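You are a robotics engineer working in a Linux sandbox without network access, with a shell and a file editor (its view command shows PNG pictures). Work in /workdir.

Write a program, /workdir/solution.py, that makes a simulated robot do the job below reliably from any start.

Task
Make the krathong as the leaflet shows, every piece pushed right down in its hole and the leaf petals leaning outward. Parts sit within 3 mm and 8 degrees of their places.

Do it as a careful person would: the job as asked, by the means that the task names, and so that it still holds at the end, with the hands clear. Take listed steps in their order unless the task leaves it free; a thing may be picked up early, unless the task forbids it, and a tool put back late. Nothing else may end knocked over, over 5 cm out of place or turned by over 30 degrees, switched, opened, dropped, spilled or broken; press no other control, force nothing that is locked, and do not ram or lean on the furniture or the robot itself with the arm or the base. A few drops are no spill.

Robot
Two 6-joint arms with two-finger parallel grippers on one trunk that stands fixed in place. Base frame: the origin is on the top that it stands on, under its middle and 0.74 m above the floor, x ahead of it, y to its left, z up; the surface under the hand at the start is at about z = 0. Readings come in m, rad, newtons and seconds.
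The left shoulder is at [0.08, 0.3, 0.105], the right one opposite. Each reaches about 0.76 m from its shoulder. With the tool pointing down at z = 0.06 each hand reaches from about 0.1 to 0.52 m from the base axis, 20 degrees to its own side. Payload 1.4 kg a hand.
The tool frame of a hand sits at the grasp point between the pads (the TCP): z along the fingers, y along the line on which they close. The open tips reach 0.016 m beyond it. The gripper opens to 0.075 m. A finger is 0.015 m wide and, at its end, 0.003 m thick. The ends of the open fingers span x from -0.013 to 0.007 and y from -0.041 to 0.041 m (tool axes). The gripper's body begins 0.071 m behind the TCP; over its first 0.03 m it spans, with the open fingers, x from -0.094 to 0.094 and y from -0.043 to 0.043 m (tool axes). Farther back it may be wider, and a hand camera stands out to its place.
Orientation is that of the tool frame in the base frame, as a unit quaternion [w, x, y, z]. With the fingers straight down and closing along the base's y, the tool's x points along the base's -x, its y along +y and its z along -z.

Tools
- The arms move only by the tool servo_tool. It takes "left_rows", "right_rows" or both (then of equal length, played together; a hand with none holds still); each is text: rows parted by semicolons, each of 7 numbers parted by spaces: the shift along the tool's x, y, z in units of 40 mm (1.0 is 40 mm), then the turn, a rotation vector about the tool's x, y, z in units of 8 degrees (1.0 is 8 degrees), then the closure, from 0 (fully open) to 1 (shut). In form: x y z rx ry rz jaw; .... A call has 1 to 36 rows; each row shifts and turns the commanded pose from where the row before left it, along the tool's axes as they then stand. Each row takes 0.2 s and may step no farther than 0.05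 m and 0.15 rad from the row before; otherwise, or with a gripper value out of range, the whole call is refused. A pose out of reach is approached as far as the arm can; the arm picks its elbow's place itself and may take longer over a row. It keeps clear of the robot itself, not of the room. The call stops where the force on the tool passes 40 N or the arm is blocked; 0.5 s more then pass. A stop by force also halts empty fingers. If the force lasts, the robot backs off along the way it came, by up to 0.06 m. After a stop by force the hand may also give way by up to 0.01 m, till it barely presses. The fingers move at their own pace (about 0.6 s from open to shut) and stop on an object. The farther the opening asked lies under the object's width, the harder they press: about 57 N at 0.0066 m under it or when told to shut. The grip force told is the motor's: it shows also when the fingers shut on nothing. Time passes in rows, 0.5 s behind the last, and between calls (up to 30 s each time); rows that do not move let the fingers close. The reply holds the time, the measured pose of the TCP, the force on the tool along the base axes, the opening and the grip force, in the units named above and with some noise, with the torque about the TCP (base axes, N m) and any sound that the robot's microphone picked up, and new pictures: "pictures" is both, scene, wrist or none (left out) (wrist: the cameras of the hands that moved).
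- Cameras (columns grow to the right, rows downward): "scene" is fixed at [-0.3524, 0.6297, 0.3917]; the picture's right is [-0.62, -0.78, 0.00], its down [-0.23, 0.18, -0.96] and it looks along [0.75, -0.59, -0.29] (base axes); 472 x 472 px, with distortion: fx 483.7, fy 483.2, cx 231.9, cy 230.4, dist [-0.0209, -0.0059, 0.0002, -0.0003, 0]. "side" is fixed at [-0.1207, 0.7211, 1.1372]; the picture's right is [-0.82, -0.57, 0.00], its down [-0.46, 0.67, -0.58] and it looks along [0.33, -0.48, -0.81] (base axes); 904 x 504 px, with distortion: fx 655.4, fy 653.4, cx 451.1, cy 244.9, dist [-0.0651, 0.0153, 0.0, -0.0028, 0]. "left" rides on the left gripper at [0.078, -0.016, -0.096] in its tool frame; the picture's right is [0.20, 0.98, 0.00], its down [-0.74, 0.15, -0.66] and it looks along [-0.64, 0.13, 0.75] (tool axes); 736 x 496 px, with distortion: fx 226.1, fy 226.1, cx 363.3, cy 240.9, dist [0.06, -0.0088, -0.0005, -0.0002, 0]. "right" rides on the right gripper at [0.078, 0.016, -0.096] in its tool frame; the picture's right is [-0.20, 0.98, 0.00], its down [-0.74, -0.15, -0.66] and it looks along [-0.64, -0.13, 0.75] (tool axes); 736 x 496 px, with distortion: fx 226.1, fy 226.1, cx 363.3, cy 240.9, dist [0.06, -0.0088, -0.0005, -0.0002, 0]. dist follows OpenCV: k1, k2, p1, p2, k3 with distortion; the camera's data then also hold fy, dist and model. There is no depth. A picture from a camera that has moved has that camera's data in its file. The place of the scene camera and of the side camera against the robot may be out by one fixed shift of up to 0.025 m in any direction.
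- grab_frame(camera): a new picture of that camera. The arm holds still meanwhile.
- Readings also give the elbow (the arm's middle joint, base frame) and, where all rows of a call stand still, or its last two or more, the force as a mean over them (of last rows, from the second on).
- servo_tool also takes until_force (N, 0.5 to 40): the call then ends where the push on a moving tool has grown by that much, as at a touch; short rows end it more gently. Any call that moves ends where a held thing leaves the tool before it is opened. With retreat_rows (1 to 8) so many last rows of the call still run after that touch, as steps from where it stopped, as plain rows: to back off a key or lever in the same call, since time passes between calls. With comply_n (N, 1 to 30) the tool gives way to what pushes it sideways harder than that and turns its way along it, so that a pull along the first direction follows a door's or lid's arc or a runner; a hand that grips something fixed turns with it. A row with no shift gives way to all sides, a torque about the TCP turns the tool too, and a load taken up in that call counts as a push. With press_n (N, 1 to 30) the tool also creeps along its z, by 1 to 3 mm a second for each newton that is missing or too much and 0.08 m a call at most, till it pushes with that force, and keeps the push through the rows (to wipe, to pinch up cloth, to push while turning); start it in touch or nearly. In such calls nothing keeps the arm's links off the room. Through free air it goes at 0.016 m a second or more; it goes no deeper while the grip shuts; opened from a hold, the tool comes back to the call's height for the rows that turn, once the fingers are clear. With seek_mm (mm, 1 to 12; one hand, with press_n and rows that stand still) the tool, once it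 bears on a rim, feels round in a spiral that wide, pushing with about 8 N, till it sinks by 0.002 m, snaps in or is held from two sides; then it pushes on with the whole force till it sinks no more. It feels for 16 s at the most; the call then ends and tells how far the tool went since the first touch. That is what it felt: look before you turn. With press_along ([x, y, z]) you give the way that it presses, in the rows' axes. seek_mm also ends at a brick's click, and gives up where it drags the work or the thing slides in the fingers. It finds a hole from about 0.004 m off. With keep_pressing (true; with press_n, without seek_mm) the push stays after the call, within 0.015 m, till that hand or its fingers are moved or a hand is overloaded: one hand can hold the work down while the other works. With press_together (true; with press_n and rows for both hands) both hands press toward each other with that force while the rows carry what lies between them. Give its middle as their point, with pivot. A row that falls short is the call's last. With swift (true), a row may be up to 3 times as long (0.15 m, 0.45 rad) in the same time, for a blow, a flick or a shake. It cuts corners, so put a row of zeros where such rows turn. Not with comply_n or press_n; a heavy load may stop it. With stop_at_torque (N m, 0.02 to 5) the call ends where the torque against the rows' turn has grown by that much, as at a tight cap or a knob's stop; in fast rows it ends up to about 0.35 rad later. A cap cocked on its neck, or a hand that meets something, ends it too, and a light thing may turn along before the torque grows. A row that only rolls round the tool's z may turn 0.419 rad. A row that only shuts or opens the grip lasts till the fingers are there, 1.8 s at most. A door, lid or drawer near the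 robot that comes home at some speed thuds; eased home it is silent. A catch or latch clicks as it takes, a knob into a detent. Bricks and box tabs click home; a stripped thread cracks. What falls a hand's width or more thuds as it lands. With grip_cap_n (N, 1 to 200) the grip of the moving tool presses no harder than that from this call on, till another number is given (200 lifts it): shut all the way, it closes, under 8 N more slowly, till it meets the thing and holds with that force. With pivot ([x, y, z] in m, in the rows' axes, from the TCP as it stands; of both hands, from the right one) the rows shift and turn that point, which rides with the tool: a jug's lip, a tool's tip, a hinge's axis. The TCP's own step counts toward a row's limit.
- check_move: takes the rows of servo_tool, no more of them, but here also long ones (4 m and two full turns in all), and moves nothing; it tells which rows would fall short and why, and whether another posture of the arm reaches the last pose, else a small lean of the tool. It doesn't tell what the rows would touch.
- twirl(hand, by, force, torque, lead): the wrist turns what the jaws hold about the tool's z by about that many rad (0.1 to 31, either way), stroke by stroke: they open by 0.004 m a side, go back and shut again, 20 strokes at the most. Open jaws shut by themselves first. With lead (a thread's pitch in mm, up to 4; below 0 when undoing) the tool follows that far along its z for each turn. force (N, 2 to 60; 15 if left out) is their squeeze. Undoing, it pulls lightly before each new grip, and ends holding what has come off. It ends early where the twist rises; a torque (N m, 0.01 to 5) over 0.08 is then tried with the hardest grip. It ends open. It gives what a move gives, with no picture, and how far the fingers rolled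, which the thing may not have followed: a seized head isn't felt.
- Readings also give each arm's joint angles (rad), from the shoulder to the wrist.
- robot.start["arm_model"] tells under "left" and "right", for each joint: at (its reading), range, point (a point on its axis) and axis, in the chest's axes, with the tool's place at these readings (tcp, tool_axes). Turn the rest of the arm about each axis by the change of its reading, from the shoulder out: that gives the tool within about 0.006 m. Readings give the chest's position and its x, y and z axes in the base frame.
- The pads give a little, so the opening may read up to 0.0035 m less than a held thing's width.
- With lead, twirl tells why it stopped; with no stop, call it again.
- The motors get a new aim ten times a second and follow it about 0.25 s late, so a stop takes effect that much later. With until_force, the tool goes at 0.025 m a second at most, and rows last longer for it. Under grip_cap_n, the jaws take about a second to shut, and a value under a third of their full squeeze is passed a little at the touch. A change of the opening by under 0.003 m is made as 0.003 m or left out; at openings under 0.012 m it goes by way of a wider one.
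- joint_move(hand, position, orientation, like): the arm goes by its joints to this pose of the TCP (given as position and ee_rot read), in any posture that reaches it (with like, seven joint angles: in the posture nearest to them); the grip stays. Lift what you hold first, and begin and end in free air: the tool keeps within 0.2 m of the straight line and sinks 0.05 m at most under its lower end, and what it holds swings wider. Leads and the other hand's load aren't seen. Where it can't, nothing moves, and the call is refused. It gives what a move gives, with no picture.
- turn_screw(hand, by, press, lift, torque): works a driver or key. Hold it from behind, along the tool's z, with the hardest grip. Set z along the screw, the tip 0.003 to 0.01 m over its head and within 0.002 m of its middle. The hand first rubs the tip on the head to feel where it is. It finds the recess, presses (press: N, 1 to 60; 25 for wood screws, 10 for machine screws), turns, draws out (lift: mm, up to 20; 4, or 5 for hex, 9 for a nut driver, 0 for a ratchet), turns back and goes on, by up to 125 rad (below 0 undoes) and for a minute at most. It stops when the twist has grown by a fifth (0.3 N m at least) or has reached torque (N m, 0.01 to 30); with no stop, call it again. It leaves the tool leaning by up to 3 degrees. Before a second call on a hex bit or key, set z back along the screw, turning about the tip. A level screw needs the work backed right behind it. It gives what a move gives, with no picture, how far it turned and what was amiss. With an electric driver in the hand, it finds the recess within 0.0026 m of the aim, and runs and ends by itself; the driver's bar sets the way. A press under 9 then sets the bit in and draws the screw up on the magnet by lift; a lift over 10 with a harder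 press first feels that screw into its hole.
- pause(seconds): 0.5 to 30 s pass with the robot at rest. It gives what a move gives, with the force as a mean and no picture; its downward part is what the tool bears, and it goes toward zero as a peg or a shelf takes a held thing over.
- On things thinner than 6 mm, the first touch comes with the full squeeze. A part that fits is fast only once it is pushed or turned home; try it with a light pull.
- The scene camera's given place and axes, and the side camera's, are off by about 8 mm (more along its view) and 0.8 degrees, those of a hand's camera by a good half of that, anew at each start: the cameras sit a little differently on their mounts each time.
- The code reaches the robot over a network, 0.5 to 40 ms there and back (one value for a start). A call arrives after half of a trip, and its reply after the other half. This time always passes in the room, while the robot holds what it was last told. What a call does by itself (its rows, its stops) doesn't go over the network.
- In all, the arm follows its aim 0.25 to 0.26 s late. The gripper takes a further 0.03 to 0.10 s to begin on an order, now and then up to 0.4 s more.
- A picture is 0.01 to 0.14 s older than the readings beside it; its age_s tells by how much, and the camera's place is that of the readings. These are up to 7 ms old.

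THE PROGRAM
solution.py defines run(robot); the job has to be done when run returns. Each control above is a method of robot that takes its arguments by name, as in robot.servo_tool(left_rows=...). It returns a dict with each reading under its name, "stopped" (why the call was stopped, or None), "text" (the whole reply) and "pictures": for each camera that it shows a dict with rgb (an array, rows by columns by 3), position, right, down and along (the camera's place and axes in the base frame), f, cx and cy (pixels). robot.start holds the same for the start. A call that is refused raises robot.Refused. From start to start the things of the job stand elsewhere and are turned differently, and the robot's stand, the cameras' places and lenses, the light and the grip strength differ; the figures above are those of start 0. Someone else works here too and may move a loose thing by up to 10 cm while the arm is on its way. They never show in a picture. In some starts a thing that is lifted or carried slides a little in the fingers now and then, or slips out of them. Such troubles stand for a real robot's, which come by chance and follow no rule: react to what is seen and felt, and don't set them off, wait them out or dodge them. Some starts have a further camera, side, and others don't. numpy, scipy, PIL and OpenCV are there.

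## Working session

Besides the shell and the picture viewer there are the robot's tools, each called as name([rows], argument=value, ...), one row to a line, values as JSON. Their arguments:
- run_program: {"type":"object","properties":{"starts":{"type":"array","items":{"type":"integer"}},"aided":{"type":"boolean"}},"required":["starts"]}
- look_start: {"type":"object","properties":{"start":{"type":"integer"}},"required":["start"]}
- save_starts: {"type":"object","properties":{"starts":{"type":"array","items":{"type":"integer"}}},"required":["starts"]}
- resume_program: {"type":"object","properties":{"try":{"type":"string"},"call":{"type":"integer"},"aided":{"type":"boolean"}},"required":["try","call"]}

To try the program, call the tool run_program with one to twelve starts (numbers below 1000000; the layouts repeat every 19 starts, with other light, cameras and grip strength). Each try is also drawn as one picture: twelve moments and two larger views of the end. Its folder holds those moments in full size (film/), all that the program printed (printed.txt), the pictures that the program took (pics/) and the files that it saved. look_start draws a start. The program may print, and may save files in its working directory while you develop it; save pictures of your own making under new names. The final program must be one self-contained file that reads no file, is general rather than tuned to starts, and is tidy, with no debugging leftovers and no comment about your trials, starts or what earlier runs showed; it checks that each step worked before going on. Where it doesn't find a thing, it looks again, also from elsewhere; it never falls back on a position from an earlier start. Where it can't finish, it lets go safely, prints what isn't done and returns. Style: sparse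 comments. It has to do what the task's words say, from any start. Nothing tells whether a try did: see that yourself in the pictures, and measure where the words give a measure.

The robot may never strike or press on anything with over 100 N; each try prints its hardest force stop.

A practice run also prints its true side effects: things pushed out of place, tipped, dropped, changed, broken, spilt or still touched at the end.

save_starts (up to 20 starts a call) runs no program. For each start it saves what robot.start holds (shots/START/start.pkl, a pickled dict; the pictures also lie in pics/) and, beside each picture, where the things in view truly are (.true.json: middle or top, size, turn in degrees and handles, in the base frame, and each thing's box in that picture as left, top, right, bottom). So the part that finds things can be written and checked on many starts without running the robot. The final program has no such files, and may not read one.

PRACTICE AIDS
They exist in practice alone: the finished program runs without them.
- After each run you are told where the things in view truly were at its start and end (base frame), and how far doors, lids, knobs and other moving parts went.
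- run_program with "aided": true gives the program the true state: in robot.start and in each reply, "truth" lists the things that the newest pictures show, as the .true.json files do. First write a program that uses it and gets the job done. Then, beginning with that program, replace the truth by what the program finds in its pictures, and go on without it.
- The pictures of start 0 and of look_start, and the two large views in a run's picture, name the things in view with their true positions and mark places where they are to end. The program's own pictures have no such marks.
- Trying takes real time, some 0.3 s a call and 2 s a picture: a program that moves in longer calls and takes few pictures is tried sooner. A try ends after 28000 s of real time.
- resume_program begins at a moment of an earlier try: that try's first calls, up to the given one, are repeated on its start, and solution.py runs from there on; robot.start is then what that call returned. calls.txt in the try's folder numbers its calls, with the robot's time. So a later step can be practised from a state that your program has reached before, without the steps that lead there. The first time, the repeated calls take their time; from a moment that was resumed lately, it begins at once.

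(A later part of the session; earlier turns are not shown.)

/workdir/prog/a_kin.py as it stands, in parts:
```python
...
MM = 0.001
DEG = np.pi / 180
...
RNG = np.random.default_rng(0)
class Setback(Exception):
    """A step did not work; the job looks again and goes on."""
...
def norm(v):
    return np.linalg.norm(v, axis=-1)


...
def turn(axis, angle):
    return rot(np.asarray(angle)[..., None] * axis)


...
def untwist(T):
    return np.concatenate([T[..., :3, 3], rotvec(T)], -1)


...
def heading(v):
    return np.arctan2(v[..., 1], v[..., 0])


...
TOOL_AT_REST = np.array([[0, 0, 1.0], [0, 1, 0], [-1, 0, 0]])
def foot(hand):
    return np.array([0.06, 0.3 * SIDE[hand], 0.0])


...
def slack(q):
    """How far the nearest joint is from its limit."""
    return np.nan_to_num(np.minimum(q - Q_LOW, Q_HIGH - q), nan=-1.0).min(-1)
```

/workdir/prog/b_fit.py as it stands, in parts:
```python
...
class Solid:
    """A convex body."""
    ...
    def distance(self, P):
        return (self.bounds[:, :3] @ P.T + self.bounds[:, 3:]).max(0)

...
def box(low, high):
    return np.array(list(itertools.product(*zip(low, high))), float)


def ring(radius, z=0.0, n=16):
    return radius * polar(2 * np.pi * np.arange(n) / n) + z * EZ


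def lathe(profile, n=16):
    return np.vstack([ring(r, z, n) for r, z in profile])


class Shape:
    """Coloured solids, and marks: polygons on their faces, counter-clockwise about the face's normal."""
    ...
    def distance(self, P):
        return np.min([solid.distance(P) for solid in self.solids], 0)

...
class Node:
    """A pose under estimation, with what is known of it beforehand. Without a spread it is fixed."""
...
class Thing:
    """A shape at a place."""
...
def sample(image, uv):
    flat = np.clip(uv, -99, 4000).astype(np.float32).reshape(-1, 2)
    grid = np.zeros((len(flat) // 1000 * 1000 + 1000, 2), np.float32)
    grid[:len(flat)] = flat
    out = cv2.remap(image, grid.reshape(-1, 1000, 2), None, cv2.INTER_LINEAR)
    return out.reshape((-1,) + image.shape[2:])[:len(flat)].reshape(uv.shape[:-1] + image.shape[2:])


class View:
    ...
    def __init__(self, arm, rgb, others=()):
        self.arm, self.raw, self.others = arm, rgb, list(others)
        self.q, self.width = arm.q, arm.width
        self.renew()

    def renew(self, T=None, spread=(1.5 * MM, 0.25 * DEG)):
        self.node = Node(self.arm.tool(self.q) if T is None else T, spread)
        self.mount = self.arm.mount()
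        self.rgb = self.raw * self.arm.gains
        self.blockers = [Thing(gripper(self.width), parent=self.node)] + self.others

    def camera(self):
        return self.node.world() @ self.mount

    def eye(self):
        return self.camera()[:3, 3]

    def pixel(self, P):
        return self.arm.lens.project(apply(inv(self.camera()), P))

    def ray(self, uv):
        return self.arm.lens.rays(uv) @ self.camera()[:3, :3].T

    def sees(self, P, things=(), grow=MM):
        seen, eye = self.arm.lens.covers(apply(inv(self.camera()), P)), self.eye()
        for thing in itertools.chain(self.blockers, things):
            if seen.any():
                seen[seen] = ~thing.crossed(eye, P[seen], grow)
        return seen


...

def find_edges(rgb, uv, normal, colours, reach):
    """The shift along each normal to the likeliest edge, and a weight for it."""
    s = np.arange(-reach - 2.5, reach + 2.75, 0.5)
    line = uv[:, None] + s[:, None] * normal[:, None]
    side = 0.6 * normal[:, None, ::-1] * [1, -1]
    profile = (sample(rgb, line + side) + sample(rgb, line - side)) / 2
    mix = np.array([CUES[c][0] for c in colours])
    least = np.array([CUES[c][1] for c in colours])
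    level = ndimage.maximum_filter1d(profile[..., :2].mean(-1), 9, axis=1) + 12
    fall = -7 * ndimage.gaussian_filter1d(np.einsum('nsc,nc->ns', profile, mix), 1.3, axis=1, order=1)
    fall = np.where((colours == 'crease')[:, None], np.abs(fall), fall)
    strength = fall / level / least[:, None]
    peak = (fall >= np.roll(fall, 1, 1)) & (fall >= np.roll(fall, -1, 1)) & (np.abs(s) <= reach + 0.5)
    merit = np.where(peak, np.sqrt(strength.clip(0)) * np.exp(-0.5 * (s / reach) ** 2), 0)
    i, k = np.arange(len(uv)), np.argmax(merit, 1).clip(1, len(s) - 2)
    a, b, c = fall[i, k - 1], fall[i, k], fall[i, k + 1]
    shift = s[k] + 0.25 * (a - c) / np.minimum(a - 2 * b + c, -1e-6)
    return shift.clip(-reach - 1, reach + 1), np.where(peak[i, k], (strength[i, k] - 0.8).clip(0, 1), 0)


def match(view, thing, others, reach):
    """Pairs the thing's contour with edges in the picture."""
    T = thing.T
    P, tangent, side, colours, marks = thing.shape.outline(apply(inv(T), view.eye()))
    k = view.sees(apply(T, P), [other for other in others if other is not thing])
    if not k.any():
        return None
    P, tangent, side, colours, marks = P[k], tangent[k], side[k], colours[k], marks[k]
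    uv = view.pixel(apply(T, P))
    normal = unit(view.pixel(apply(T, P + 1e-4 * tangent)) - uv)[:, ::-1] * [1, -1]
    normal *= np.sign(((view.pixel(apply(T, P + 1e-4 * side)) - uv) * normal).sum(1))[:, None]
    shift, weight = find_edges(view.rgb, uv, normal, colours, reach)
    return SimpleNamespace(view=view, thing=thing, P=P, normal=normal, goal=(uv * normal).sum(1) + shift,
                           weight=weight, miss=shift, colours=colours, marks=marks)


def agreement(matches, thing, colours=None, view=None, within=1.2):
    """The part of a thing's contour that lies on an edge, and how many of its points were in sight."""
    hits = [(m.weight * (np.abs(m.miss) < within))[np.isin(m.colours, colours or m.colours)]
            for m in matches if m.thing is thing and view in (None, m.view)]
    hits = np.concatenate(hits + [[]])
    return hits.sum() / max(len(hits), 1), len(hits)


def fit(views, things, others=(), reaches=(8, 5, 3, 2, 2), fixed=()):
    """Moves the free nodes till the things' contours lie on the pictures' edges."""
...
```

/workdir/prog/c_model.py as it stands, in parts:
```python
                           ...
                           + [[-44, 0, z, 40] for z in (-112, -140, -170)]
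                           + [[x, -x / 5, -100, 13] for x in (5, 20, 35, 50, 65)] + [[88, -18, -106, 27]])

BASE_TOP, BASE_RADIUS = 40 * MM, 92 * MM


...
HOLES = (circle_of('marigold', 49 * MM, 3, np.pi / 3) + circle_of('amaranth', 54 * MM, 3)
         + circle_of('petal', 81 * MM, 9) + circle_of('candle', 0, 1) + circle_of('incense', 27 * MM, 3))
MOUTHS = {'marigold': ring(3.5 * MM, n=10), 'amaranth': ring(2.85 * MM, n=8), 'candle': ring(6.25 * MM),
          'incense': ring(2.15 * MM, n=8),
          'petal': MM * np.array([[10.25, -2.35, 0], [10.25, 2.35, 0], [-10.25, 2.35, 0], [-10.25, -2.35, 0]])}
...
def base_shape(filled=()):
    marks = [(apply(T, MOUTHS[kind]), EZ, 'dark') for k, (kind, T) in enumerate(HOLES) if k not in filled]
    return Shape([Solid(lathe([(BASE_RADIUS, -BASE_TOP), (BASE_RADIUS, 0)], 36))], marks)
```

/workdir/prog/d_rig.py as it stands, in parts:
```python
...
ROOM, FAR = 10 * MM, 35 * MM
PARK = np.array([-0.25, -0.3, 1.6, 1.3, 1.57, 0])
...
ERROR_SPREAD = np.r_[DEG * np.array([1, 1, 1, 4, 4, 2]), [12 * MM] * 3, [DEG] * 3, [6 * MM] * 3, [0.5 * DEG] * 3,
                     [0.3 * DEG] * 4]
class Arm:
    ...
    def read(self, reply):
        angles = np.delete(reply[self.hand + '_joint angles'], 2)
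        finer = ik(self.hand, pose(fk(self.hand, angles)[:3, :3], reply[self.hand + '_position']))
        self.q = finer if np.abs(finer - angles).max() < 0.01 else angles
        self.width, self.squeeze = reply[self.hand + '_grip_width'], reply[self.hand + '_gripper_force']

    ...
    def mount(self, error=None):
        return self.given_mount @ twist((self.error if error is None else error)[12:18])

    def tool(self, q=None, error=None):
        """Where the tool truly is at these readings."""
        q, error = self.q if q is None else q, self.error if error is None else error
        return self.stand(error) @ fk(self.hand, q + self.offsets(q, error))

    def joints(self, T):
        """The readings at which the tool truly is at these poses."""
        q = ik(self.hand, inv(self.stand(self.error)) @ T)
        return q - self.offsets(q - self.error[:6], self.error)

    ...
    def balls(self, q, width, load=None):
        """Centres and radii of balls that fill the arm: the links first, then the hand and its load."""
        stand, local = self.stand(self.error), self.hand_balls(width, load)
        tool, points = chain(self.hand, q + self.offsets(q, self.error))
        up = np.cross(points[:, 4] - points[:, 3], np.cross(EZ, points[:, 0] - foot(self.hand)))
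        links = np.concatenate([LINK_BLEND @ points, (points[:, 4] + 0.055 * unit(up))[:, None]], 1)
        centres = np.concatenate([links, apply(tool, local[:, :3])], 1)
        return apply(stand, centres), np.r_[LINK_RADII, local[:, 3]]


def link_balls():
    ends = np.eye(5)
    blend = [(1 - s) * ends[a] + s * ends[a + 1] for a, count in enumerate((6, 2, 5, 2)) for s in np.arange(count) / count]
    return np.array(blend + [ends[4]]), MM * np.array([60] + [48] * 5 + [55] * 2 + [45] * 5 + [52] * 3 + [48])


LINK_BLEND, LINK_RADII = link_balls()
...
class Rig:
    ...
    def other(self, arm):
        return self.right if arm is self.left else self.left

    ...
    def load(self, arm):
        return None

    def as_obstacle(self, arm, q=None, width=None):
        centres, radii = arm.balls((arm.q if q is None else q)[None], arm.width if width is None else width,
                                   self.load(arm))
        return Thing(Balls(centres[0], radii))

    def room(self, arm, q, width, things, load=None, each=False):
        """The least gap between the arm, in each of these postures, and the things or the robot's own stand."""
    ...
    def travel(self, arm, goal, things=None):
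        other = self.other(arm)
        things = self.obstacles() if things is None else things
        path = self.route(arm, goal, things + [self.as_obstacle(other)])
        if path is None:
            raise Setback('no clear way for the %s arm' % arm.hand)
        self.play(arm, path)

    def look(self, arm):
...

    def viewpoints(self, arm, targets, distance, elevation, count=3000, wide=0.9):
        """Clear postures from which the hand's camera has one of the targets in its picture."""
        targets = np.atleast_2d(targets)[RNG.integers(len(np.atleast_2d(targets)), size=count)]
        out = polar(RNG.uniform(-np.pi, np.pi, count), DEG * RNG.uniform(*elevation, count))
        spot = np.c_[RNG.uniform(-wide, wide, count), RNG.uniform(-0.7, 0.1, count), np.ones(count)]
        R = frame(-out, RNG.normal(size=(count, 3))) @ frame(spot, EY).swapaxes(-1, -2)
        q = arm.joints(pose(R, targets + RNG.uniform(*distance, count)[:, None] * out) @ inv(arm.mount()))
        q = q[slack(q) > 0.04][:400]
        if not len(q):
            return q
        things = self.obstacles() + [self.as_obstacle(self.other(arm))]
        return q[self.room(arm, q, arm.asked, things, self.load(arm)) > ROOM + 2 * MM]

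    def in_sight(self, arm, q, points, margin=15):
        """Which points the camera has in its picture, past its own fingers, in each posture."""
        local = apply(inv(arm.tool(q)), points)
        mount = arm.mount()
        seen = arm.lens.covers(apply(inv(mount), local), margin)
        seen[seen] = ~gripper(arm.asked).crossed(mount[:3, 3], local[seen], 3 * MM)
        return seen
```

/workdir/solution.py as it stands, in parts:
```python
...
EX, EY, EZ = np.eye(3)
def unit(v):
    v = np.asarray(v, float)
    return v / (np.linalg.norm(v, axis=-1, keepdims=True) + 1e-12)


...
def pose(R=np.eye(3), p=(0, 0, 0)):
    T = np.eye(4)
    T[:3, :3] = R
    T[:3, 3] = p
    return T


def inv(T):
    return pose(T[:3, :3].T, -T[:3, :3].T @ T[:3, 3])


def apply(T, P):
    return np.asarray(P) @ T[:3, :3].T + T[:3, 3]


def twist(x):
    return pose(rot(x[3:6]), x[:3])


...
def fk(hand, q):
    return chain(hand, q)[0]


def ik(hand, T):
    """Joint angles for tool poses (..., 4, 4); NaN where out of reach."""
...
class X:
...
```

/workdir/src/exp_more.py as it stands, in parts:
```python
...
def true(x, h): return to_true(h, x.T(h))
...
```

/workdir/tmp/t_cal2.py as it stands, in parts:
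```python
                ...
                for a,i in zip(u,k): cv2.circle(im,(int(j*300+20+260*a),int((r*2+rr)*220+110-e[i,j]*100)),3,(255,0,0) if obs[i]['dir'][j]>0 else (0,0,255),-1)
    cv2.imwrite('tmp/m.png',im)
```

```bash
cd /workdir; python3 - <<'E'
import re
s=open('prog/b_fit.py').read()
s=s.replace("""        self.arm, self.raw, self.others = arm, rgb, list(others)
""","""        self.arm, self.rgb, self.others = arm, rgb, list(others)
""")
s=s.replace("""        self.rgb = self.raw * self.arm.gains
""","")
s=s.replace("""    def ray(self, uv):
""","""    def colour(self, uv):
        return sample(self.rgb, uv) * self.arm.gains

    def ray(self, uv):
""")
s=s.replace("def find_edges(rgb, uv","def find_edges(view, uv").replace("(sample(rgb, line + side) + sample(rgb, line - side)) / 2","(view.colour(line + side) + view.colour(line - side)) / 2").replace("find_edges(view.rgb, uv","find_edges(view, uv")
open('prog/b_fit.py','w').write(s)
s=open('prog/c_model.py').read()
s=s.replace("[[x, -x / 5, -100, 13] for x in (5, 20, 35, 50, 65)] + [[88, -18, -106, 27]])","[[x, -x / 5, -118, 15] for x in (5, 20, 35, 50, 65)] + [[88, -18, -110, 28]])")
s+='''

# The trunk's pole and foot, the plates under the arms, and the post beside the table.
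STAND = [Thing(Shape([Solid(points)])) for points in (
    lathe([(0.025, 0), (0.025, 1)], 8) - 0.03 * EX, lathe([(0.055, 0), (0.055, 0.07)], 8) - 0.03 * EX,
    box((0.025, 0.2, -0.01), (0.095, 0.4, 0.004)), box((0.025, -0.4, -0.01), (0.095, -0.2, 0.004)),
    box((-0.5, 0.64, 0), (0.3, 0.9, 1)))]
# Where things may be before the cameras have shown them.
UNSEEN = [Thing(Shape([Solid(points)])) for points in (box((0.12, -0.8, 0), (0.7, 0.7, 0.165)),
                                                       box((0.47, -0.8, 0), (0.9, 0.7, 0.33)))]
'''
open('prog/c_model.py','w').write(s)
s=open('prog/d_rig.py').read()
s=s.replace("""        links = np.concatenate([LINK_BLEND @ points, (points[:, 4] + 0.055 * unit(up))[:, None]], 1)
""","""        corner = points[:, 1] + 0.035 * unit(points[:, 2] - points[:, 1] + 0.2 * (points[:, 1] - points[:, 0]))
        links = np.concatenate([LINK_BLEND @ points, np.stack([corner, points[:, 4] + 0.055 * unit(up)], 1)], 1)
""").replace("[52] * 3 + [48])","[52] * 3 + [55, 48])")
open('prog/d_rig.py','w').write(s)
E
cat > prog/e_see.py <<'E'


# ---------------------------------------------------------------- finding the base, and the arms' own errors

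def plan_view(view, centre, half, step):
    """A grid on the level plane through the centre, and the picture's colours there."""
    ticks = np.arange(-half, half, step)
    grid = centre + ticks[:, None, None] * EX + ticks[:, None] * EY
    return grid, view.colour(view.pixel(grid))


def dark_spots(view, centre, half, step=0.6 * MM):
    """Places and areas of the dark spots that have a pale, even rim."""
    grid, rgb = plan_view(view, centre, half, step)
    grey = rgb[..., :2].mean(-1)
    ground = cv2.morphologyEx(cv2.GaussianBlur(grey, (0, 0), 1.6), cv2.MORPH_CLOSE, np.ones((27, 27)))
    labels = ndimage.label(grey < 0.68 * ground)[0]
    spots = []
    for k, (rows, columns) in enumerate(ndimage.find_objects(labels), 1):
        around = np.s_[max(rows.start - 6, 0):rows.stop + 6, max(columns.start - 6, 0):columns.stop + 6]
        spot = np.uint8(labels[around] == k)
        area = spot.sum() * step ** 2
        if 4e-6 < area < 260e-6:
            rim = cv2.dilate(spot, np.ones((9, 9))) > cv2.dilate(spot, np.ones((5, 5)))
            rim = grey[around][rim]
            if len(rim) and np.percentile(rim, 5) > max(0.65 * np.median(rim), 25):
                spots.append([*grid[around][spot > 0].mean(0), area])
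    return np.array(spots).reshape(-1, 4)


def locate_base(view, guess, half):
    """The base's pose as this picture alone shows it, turned like the guess; None if it isn't in sight."""
    holes = np.array([T[:3, 3] for _, T in HOLES])
    areas = np.array([ConvexHull(MOUTHS[kind][:, :2]).volume for kind, _ in HOLES])
    spots = dark_spots(view, guess[:3, 3], half)
    turns = turn(EZ, heading(guess[:, 0]) + DEG * np.arange(-60, 60, 2))
    best = 6.0, None, None
    for centre in spots[spots[:, 3] > 50e-6, :3]:
        near = spots[norm(spots[:, :3] - centre) < 0.12]
        for scale in np.arange(0.8, 1.3, 0.03) if len(near) > 8 else ():
            miss = norm(centre + scale * (holes @ turns.swapaxes(1, 2))[:, :, None] - near[:, :3])
            miss += np.abs(np.log(near[:, 3] / scale ** 2 / areas[:, None])) > 0.9
            score = np.exp(-(miss.min(2) / (5 * MM)) ** 2).sum(1)
            k = np.argmax(score)
            if score[k] > best[0]:
                best = score[k], pose(turns[k], centre), (near[miss[k].argmin(1), :3], miss[k].min(1) < 8 * MM)
    if best[1] is None:
        return None
    T, (found, paired) = best[1:]
    uv = view.pixel(found[paired])
    x = optimize.least_squares(lambda x: (view.pixel(apply(T @ twist(x), holes[paired])) - uv).ravel(), np.zeros(6),
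                               loss='soft_l1', f_scale=0.5, x_scale=np.repeat([0.01, 0.05], 3)).x
    return T @ twist(x)


def sighting(view, landmark, T, others=()):
    """The landmark's pose in the camera's frame, fitted from T on, with its covariance; None if it fits badly."""
    thing = Thing(landmark.shape, T, (8 * MM, 3 * DEG))
    share, count = agreement(fit([view], [thing], others, (5, 3, 2, 1.5), [view.node]), thing)
    if share < 0.55 or count < 50:
        return None
    return SimpleNamespace(view=view, landmark=landmark, T=inv(view.camera()) @ thing.T, cover=thing.node.cover)


def adjoint(T):
    R = T[:3, :3]
    return np.block([[R, np.cross(T[:3, 3], R.T).T], [np.zeros((3, 3)), R]])


def calibrate(arms, sightings):
    """Finds the arms' errors, and the places of the landmarks on the table, that explain the sightings."""
    landmarks = list({s.landmark: None for s in sightings})
    play = np.diag(np.repeat([0.6 * MM, 0.15 * DEG], 3) ** 2)
    whiten = []
    for s in sightings:
        A = adjoint(inv(s.view.mount @ s.T))
        whiten.append(np.linalg.inv(np.linalg.cholesky(s.cover + A @ play @ A.T)))
    whiten, seen = np.array(whiten), np.array([s.T for s in sightings])
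    q, which = np.array([s.view.q for s in sightings]), [landmarks.index(s.landmark) for s in sightings]
    starts = np.array([landmark.T for landmark in landmarks])
    n = len(arms) * len(ERROR_SPREAD)

    def unpack(x):
        moves = x[n:].reshape(-1, 3)
        return (x[:n].reshape(len(arms), -1) * ERROR_SPREAD,
                starts @ pose(turn(EZ, 0.1 * moves[:, 2]), 0.02 * moves * [1, 1, 0]))

    def misses(x):
        errors, places = unpack(x)
        cameras = np.zeros(seen.shape)
        for arm, error in zip(arms, errors):
            own = np.array([s.view.arm is arm for s in sightings])
            cameras[own] = arm.tool(q, error)[own] @ arm.mount(error)
        miss = (whiten @ untwist(inv(cameras @ seen) @ places[which])[..., None])[..., 0]
        return np.r_[(miss / (1 + (miss ** 2).sum(1, keepdims=True) / 20) ** 0.25).ravel(), x[:n], 0.2 * x[n:]]

    start = np.r_[np.ravel([arm.error / ERROR_SPREAD for arm in arms]), np.zeros(3 * len(landmarks))]
    errors, places = unpack(optimize.least_squares(misses, start, max_nfev=12).x)
    for arm, error in zip(arms, errors):
        arm.error = error
    for landmark, T in zip(landmarks, places):
        landmark.node = Node(T)


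class Scout(Rig):
    """Looks the table over, and keeps a map of what is on it."""

    def __init__(self, robot):
        super().__init__(robot)
        self.base, self.backdrop = None, UNSEEN
        self.views, self.sightings = [], []

    def obstacles(self):
        return STAND + self.backdrop + ([self.base] if self.base else [])

    def rise(self):
        for arm in self.arms:
            self.play(arm, arm.q - np.outer(np.linspace(0.05, 0.45, 6), np.eye(6)[1]))
        for arm in self.arms:
            self.travel(arm, PARK)

    def recalibrate(self):
        calibrate(self.arms, self.sightings)
        for view in self.views:
            view.renew()

    def balance(self, view, T):
        """Sets the camera's gains so that the base's top has its known colour."""
        P = apply(T, np.vstack([ring(r * MM, n=30) for r in range(12, 72, 5)]))
        view.arm.gains *= np.float32(BASE_COLOUR / np.median(view.colour(view.pixel(P[view.sees(P)])), 0))

    def study_base(self, arm, count=6):
        """Looks at the base from postures as unlike as can be, and learns the arm's errors from that."""
        postures = []
        for attempt in range(count + 8):
            guess = self.base.T if self.base else pose(p=(0.3, -0.02, BASE_TOP))
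            q = self.viewpoints(arm, guess[:3, 3], (0.18, 0.3) if postures else (0.27, 0.33),
                                (40 if postures else 62, 90), 6000)
            rim = apply(guess, ring(0.09 if postures else 0.17))
            worth = self.in_sight(arm, q, rim).mean(1) ** 3
            if postures:
                worth *= cdist(q, postures, w=[2, 2, 2, 1, 1, 0.4]).min(1)
            try:
                self.travel(arm, q[np.argmax(worth)])
            except Setback:
                continue
            view = self.look(arm)
            self.views.append(view)
            T = locate_base(view, guess, 0.15 if postures else 0.27)
            if T is None:
                continue
            base = self.base or Thing(base_shape(), pose(turn(EZ, heading(T[:, 0])), [*T[:2, 3], BASE_TOP]))
            seen = sighting(view, base, T)
            if seen:
                if not postures:
                    self.balance(view, T)
                self.base = base
                postures.append(arm.q)
                self.sightings.append(seen)
                self.recalibrate()
            if len(postures) == count:
                return
        raise Setback('the base was not found')

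    def survey(self, arm, points, count, distance=(0.2, 0.33)):
        """Pictures that between them show the points from several sides."""
        views, earlier = [], []
        for _ in range(count + 4):
            q = self.viewpoints(arm, points, distance, (45, 90), 5000)
            if len(views) == count or not len(q):
                break
            rays = points - (arm.tool(q) @ arm.mount())[:, None, :3, 3]
            seen = self.in_sight(arm, q, points) * np.minimum(distance[0] * 1.25 / norm(rays), 1) ** 2
            worth = seen.copy()
            for old_rays, old_seen in earlier:
                worth *= 1 - old_seen * (0.4 + 0.55 * np.exp(-(norm(unit(rays) - unit(old_rays)) / 0.4) ** 2))
            k = np.argmax(worth.sum(1))
            try:
                self.travel(arm, q[k])
            except Setback:
                continue
            earlier.append((rays[k], seen[k]))
            views.append(self.look(arm))
        self.views += views
        return views

    def look_around(self):
        self.rise()
        for arm in self.arms:
            self.study_base(arm)
            low, high = (-0.03, 0.58) if arm is self.left else (-0.69, 0.03)
            points = np.array([[x, y, 0.02] for x in np.arange(0.1, 0.56, 0.04) for y in np.arange(low, high, 0.04)])
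            self.survey(arm, points, 7)
            self.travel(arm, PARK)
E
python3 - <<'E'
s=open('/workdir/prog/c_model.py').read()
s=s.replace("BASE_TOP, BASE_RADIUS = 40 * MM, 92 * MM\n","BASE_TOP, BASE_RADIUS, BASE_COLOUR = 40 * MM, 92 * MM, (150, 148, 112)\n")
open('/workdir/prog/c_model.py','w').write(s)
E
cat > tmp/fake.py <<'E'
"""A kinematic stand-in for the robot: follows rows exactly, gives blank pictures."""
import pickle,numpy as np
class Fake:
    class Refused(Exception): pass
    def __init__(s,C,n):
        s.C=C;s.start=pickle.load(open(f'/workdir/shots/{n}/start.pkl','rb'));s.T={};s.w={};s.calls=0;s.rows=0
        for h in ('left','right'): s.T[h]=C.fk(h,np.delete(s.start[h+'_joint angles'],2));s.w[h]=.075
    def reply(s):
        r={'stopped':None}
        for h in s.T:
            r[h+'_position']=s.T[h][:3,3];r[h+'_joint angles']=np.insert(s.C.ik(h,s.T[h]),2,0);r[h+'_grip_width']=s.w[h];r[h+'_gripper_force']=0
        return r
    def servo_tool(s,**k):
        s.calls+=1
        for h in s.T:
            for row in k.get(h+'_rows','').split(';'):
                if not row: continue
                v=np.array(row.split(),float);x=v[:6]*np.repeat([.04,np.radians(8)],3);s.rows+=1
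                assert np.linalg.norm(x[:3])<.05 and np.linalg.norm(x[3:])<.15,x
                s.T[h]=s.T[h]@s.C.twist(x);s.w[h]=.075*(1-v[6])
        return s.reply()
    def grab_frame(s,camera): return {'pictures':{camera:s.start['pictures'][camera]}}
E
cat > mk.sh <<'E'
#!/bin/bash
# mk.sh [dev-file]: builds build/core.py; with a dev file, solution.py becomes that file (imports a frozen copy of core)
cd /workdir; cat prog/[a-z]_*.py > build/core.py
if [ -n "$1" ]; then v=$(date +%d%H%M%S); mkdir -p build/v$v; cp build/core.py dev/devlib.py build/v$v/
 { echo "import sys; sys.path.insert(0, '/workdir/build/v$v')"; cat "$1"; } > solution.py; echo v$v; fi
E
chmod +x mk.sh; ./mk.sh; cat > tmp/t1.py <<'E'
import sys,time;sys.path[:0]=['/workdir/build','/workdir/tmp']
import core as C;from core import *;from fake import Fake
for n in (0,3,5):
    r=Fake(C,n);S=Scout(r);t=time.time();S.rise();print(r.calls,r.rows,time.time()-t,S.left.tool()[:3,3])
    for arm in S.arms:
        q=S.viewpoints(arm,[.3,-.02,.04],(.27,.33),(62,90),6000);print(len(q),S.in_sight(arm,q,np.array([.3,-.02,.04])+ring(.17)).mean(1).max())
        q=S.viewpoints(arm,[.3,-.02,.04],(.18,.3),(40,90),6000);print(len(q),(S.in_sight(arm,q,np.array([.3,-.02,.04])+ring(.09)).mean(1)==1).sum())
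        low, high = (-0.03, 0.58) if arm is S.left else (-0.69, 0.03)
        points = np.array([[x, y, 0.02] for x in np.arange(0.1, 0.56, 0.04) for y in np.arange(low, high, 0.04)])
        t=time.time();V=S.survey(arm,points,7);print(len(V),time.time()-t,r.rows,np.bincount(sum(v.sees(points)*(norm(points-v.eye())<.4) for v in V)));S.travel(arm,PARK)
E
python3 tmp/t1.py
```

```text
4 32 0.013480663299560547 [0.30096211 0.36143091 0.25176767]
25 0.875
7 0
7 2.262291431427002 262 [31 47 45 24 19 20  6]
42 0.8125
5 0
7 0.9450254440307617 683 [33 52 42 32 38 13  6]
4 30 0.011172056198120117 [0.30068495 0.36156926 0.25175962]
27 0.8125
4 0
7 2.01729416847229 227 [44 36 19 38 20 16 15  4]
34 0.875
7 1
7 0.5012505054473877 535 [45 45 28 35 23 24 13  3]
4 32 0.011145353317260742 [0.30075444 0.36152045 0.25176208]
36 0.875
5 1
7 0.3431508541107178 203 [29 37 49 33 12 22 10]
50 0.875
3 0
7 1.3714475631713867 624 [56 31 31 47 34 12  4  1]
```

```bash
cd /workdir; python3 - <<'E'
s=open('prog/d_rig.py').read()
a=s.index("    def viewpoints(");b=s.index("    def in_sight(")
s=s[:a]+'''    def viewpoints(self, arm, targets, distance, elevation, most=250):
        """Clear postures from which the hand's camera has one of the targets in its picture."""
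        count, targets = 12000, np.atleast_2d(targets)
        targets = targets[RNG.integers(len(targets), size=count)]
        pitch, yaw, roll = RNG.uniform([0.2, -1, -2], [2.1, 1, 2], (count, 3)).T
        R = (turn(EZ, heading(targets - foot(arm.hand)) + RNG.normal(0, 0.3, count)) @ turn(EY, pitch)
             @ turn(EZ, yaw) @ turn(EX, roll) @ TOOL_AT_REST @ arm.mount()[:3, :3])
        spot = np.c_[RNG.uniform([-0.9, -0.7], [0.9, 0.15], (count, 2)), np.ones(count)]
        ray = (R @ unit(spot)[..., None])[..., 0]
        k = np.abs(np.arcsin(-ray[:, 2]) / DEG - np.mean(elevation)) < np.ptp(elevation) / 2
        q = arm.joints(pose(R, targets - RNG.uniform(*distance, (count, 1)) * ray)[k] @ inv(arm.mount()))
        q = q[slack(q) > 0.04][:most]
        if not len(q):
            return q
        things = self.obstacles() + [self.as_obstacle(self.other(arm))]
        return q[self.room(arm, q, arm.asked, things, self.load(arm)) > ROOM + 2 * MM]

'''+s[b:]
open('prog/d_rig.py','w').write(s)
s=open('prog/c_model.py').read()
s=s.replace("(0.7, 0.7, 0.165)","(0.7, 0.7, 0.15)")
open('prog/c_model.py','w').write(s)
s=open('prog/e_see.py').read()
s=s.replace("""(0.18, 0.3) if postures else (0.27, 0.33),
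                                (40 if postures else 62, 90), 6000)""","""(0.22, 0.32) if postures else (0.3, 0.35),
                                (45 if postures else 62, 90))""").replace("(45, 90), 5000)","(45, 90))").replace("distance=(0.2, 0.33)","distance=(0.24, 0.34)").replace("distance[0] * 1.25 /","distance[0] * 1.1 /")
open('prog/e_see.py','w').write(s)
s=open('tmp/t1.py').read()
s=s.replace("(.27,.33),(62,90),6000","(.3,.35),(62,90)").replace("(.18,.3),(40,90),6000","(.22,.32),(45,90)")
open('tmp/t1.py','w').write(s)
E
./mk.sh; python3 tmp/t1.py
```

```text
4 24 0.011213064193725586 [0.30096207 0.36143083 0.25176773]
104 0.9375
45 3
7 0.3021831512451172 180 [23 43 40 38 34 10  2  2]
133 0.875
51 6
7 0.3003408908843994 358 [19 60 57 51 17 12]
4 23 0.009948968887329102 [0.30068497 0.36156926 0.25175962]
97 0.9375
46 4
7 0.321901798248291 204 [ 9 65 35 35 27 11  7  3]
133 0.9375
50 9
7 0.3178117275238037 411 [22 57 17 58 39 20  3]
4 24 0.010250091552734375 [0.30075454 0.36152045 0.25176205]
101 0.875
46 5
7 0.32362914085388184 159 [35 44 44 22 19 16 11  1]
140 0.9375
56 10
7 0.33043909072875977 384 [17 73 41 24 34 23  4]
```

```bash
cd /workdir; cat > tmp/truth.py <<'E'
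import json,glob,numpy as np
def start_truth(n):
    out=[]
    for f in sorted(glob.glob(f'/workdir/shots/{n%19}/pics/*.true.json')):
        d=json.load(open(f));d=d if isinstance(d,list) else d['things']
        for t in d:
            if not any(t['name']==o['name'] and np.allclose(t['centre'],o['centre'],atol=.002) for o in out): out.append(t)
    return out
E
cat > tmp/t2.py <<'E'
import sys,time;sys.path[:0]=['/workdir/build','/workdir/tmp']
import core as C;from core import *;from fake import Fake;from truth import start_truth
im=np.full((360,760,3),255,np.uint8);px=lambda p:(int(360-p[1]*500),int(340-p[0]*500))
r=Fake(C,0);S=Scout(r);S.rise()
for arm in S.arms:
    low, high = (-0.03, 0.58) if arm is S.left else (-0.69, 0.03)
    points = np.array([[x, y, 0.02] for x in np.arange(0.1, 0.56, 0.04) for y in np.arange(low, high, 0.04)])
    points=points[np.abs(norm(points-foot(arm.hand))-.28)<.21]
    V=S.survey(arm,points,8);c=sum(v.sees(points)*(norm(points-v.eye())<.42) for v in V);S.travel(arm,PARK)
    for p,k in zip(points,c): cv2.putText(im,str(k),(px(p)[0]-4,px(p)[1]+4),0,.4,(0,0,0))
    for v in V: cv2.circle(im,px(v.eye()),5,(255,0,0),1)
    cv2.circle(im,px(foot(arm.hand)),18,(0,0,0),1)
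for n in range(19):
    T=start_truth(n);print(len(T),end=' ')
    for t in T: cv2.circle(im,px(t['centre']),2,{'k':(0,0,0),'m':(0,128,255),'g':(200,0,200),'f':(0,160,0)}[t['name'][0]],-1)
cv2.imwrite('tmp/m.png',im)
E
sed -i 's/count, targets = 12000,/count, targets = 30000,/; s/RNG.uniform(\[-0.9, -0.7\], \[0.9, 0.15\]/RNG.uniform([-0.9, -0.8], [0.9, 0.1]/' prog/d_rig.py; ./mk.sh; python3 tmp/t2.py
```

```text
16 16 16 16 16 16 16 16 16 16 16 16 16 16 16 16 16 16 16 
```

View /workdir/tmp/m.png

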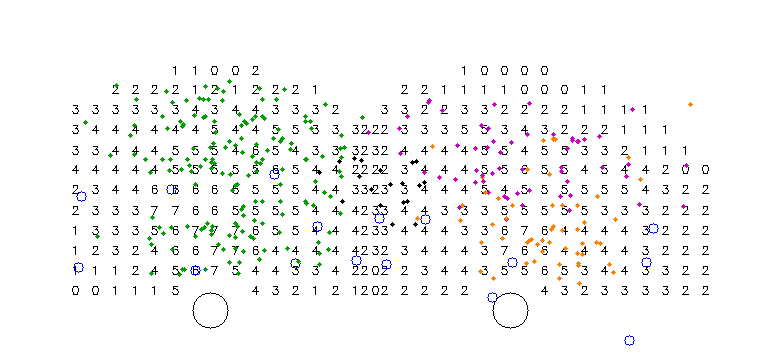

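```bash
cd /workdir; mkdir -p dev; python3 - <<'E'
s=open('prog/e_see.py').read()
s=s.replace("""            self.survey(arm, points, 7)
""","""            self.survey(arm, points[np.abs(norm(points - foot(arm.hand)) - 0.32) < 0.23], 8)
""")
s=s.replace("np.minimum(distance[0] * 1.1 / norm(rays), 1) ** 2","np.minimum(distance[0] * 1.2 / norm(rays), 1) ** 1.5").replace("points, distance, (45, 90))","points, distance, (35, 90))")
open('prog/e_see.py','w').write(s)
E
cat > dev/devlib.py <<'E'
"""Practice-only helpers: plain dumps of what the program saw."""
import pickle, time, traceback, cv2, numpy as np
import core as C
np.set_printoptions(precision=2, suppress=True, linewidth=170)
def png(rgb): return cv2.imencode('.png', np.ascontiguousarray(rgb), [cv2.IMWRITE_PNG_COMPRESSION, 1])[1]
def plain_start(start):
    s = dict(start); s['pictures'] = {h: dict(start['pictures'][h]) for h in ('left', 'right')}
    return s
class Recorder:
    """Mixin: notes every picture with both arms' readings."""
    def look(self, arm):
        view = super().look(arm)
        view.note = dict(hand=arm.hand, q={a.hand: a.q for a in self.arms}, width={a.hand: a.width for a in self.arms})
        self.__dict__.setdefault('shots', []).append(dict(view.note, png=png(view.rgb)))
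        return view
def dump(S, name='survey.pkl'):
    pickle.dump(dict(start=plain_start(S.robot.start), shots=S.shots, error={a.hand: a.error for a in S.arms},
                     gains={a.hand: a.gains for a in S.arms}, base=S.base.T if S.base else None,
                     calib=[S.views.index(s.view) for s in S.sightings]), open(name, 'wb'))
def restore(path, cls=None):
    d = pickle.load(open(path, 'rb'))
    class R:
        start = d['start']
        def grab_frame(self, camera): return {'pictures': {camera: {'rgb': self.rgb}}}
    r = R(); S = (cls or C.Scout)(r)
    for a in S.arms: a.error, a.gains = d['error'][a.hand], d['gains'][a.hand]
    S.base = C.Thing(C.base_shape(), d['base'])
    for s in d['shots']:
        for a in S.arms: a.q, a.width = s['q'][a.hand], s['width'][a.hand]; a.aim = a.q
        r.rgb = cv2.imdecode(s['png'], 1)
        S.views.append(S.look(getattr(S, s['hand'])))
    S.calib = d['calib']
    return S
E
cat > dev/survey.py <<'E'
from devlib import *
from core import *
class Dev(Recorder, Scout): pass
def run(robot):
    S = Dev(robot); t = time.time()
    try: S.look_around()
    except Exception: traceback.print_exc()
    dump(S)
    miss = np.array([untwist(inv(s.view.camera() @ s.T) @ s.landmark.T) for s in S.sightings])
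    print(len(S.views), len(S.sightings), 'rms', miss.std(0) / np.repeat([MM, DEG], 3), 'base', S.base.T[:2, 3] / MM, '%.0f s' % (time.time() - t))
E
./mk.sh dev/survey.py
```

```text
v30095641
```

run_program(starts=[0])

```text
start 0: the program ran to its end; ended at 215 s after 72 calls; force stops 0; side effects: none; picture: runs/017_start0/film.png
truly, at the start (base frame, m): krathong base middle [0.363, 0.012, 0.02], turned -91.0 degrees; marigold flower middle [0.325, -0.245, 0.032], turned -85.0 degrees; marigold flower middle [0.27, -0.305, 0.035], turned -90.0 degrees; marigold flower middle [0.202, -0.343, 0.023], turned 17.0 degrees; globe amaranth flower middle [0.335, -0.129, 0.022], turned -157.0 degrees; globe amaranth flower middle [0.474, -0.338, 0.031], turned -66.0 degrees; globe amaranth flower middle [0.397, -0.434, 0.031], turned -14.0 degrees; folded leaf petal middle [0.141, 0.356, 0.004], turned 114.0 degrees; folded leaf petal middle [0.21, 0.261, 0.013], turned -178.0 degrees; folded leaf petal middle [0.216, 0.162, 0.016], turned -170.0 degrees; folded leaf petal middle [0.339, 0.382, 0.056], turned -87.0 degrees; folded leaf petal middle [0.343, 0.297, 0.056], turned -87.0 degrees; folded leaf petal middle [0.341, 0.155, 0.024], turned -12.0 degrees; folded leaf petal middle [0.424, 0.386, 0.056], turned -87.0 degrees; folded leaf petal middle [0.483, 0.322, 0.012], turned 141.0 degrees; folded leaf petal middle [0.38, 0.185, 0.016], turned -162.0 degrees
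truly, at the end (base frame, m): krathong base middle [0.363, 0.012, 0.02], turned -91.0 degrees; marigold flower middle [0.325, -0.245, 0.032], turned -85.0 degrees; marigold flower middle [0.27, -0.305, 0.035], turned -90.0 degrees; marigold flower middle [0.202, -0.343, 0.023], turned 17.0 degrees; globe amaranth flower middle [0.335, -0.129, 0.022], turned -157.0 degrees; globe amaranth flower middle [0.474, -0.338, 0.031], turned -66.0 degrees; globe amaranth flower middle [0.397, -0.434, 0.031], turned -14.0 degrees; folded leaf petal middle [0.141, 0.356, 0.004], turned 114.0 degrees; folded leaf petal middle [0.21, 0.261, 0.013], turned -178.0 degrees; folded leaf petal middle [0.216, 0.162, 0.016], turned -170.0 degrees; folded leaf petal middle [0.339, 0.382, 0.056], turned -87.0 degrees; folded leaf petal middle [0.343, 0.297, 0.056], turned -87.0 degrees; folded leaf petal middle [0.341, 0.155, 0.024], turned -12.0 degrees; folded leaf petal middle [0.424, 0.386, 0.056], turned -87.0 degrees; folded leaf petal middle [0.483, 0.322, 0.012], turned 141.0 degrees; folded leaf petal middle [0.38, 0.185, 0.016], turned -162.0 degrees
28 12 rms [0.68 0.5  0.24 0.07 0.09 0.13] base [351.29   9.65] 189 s
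```

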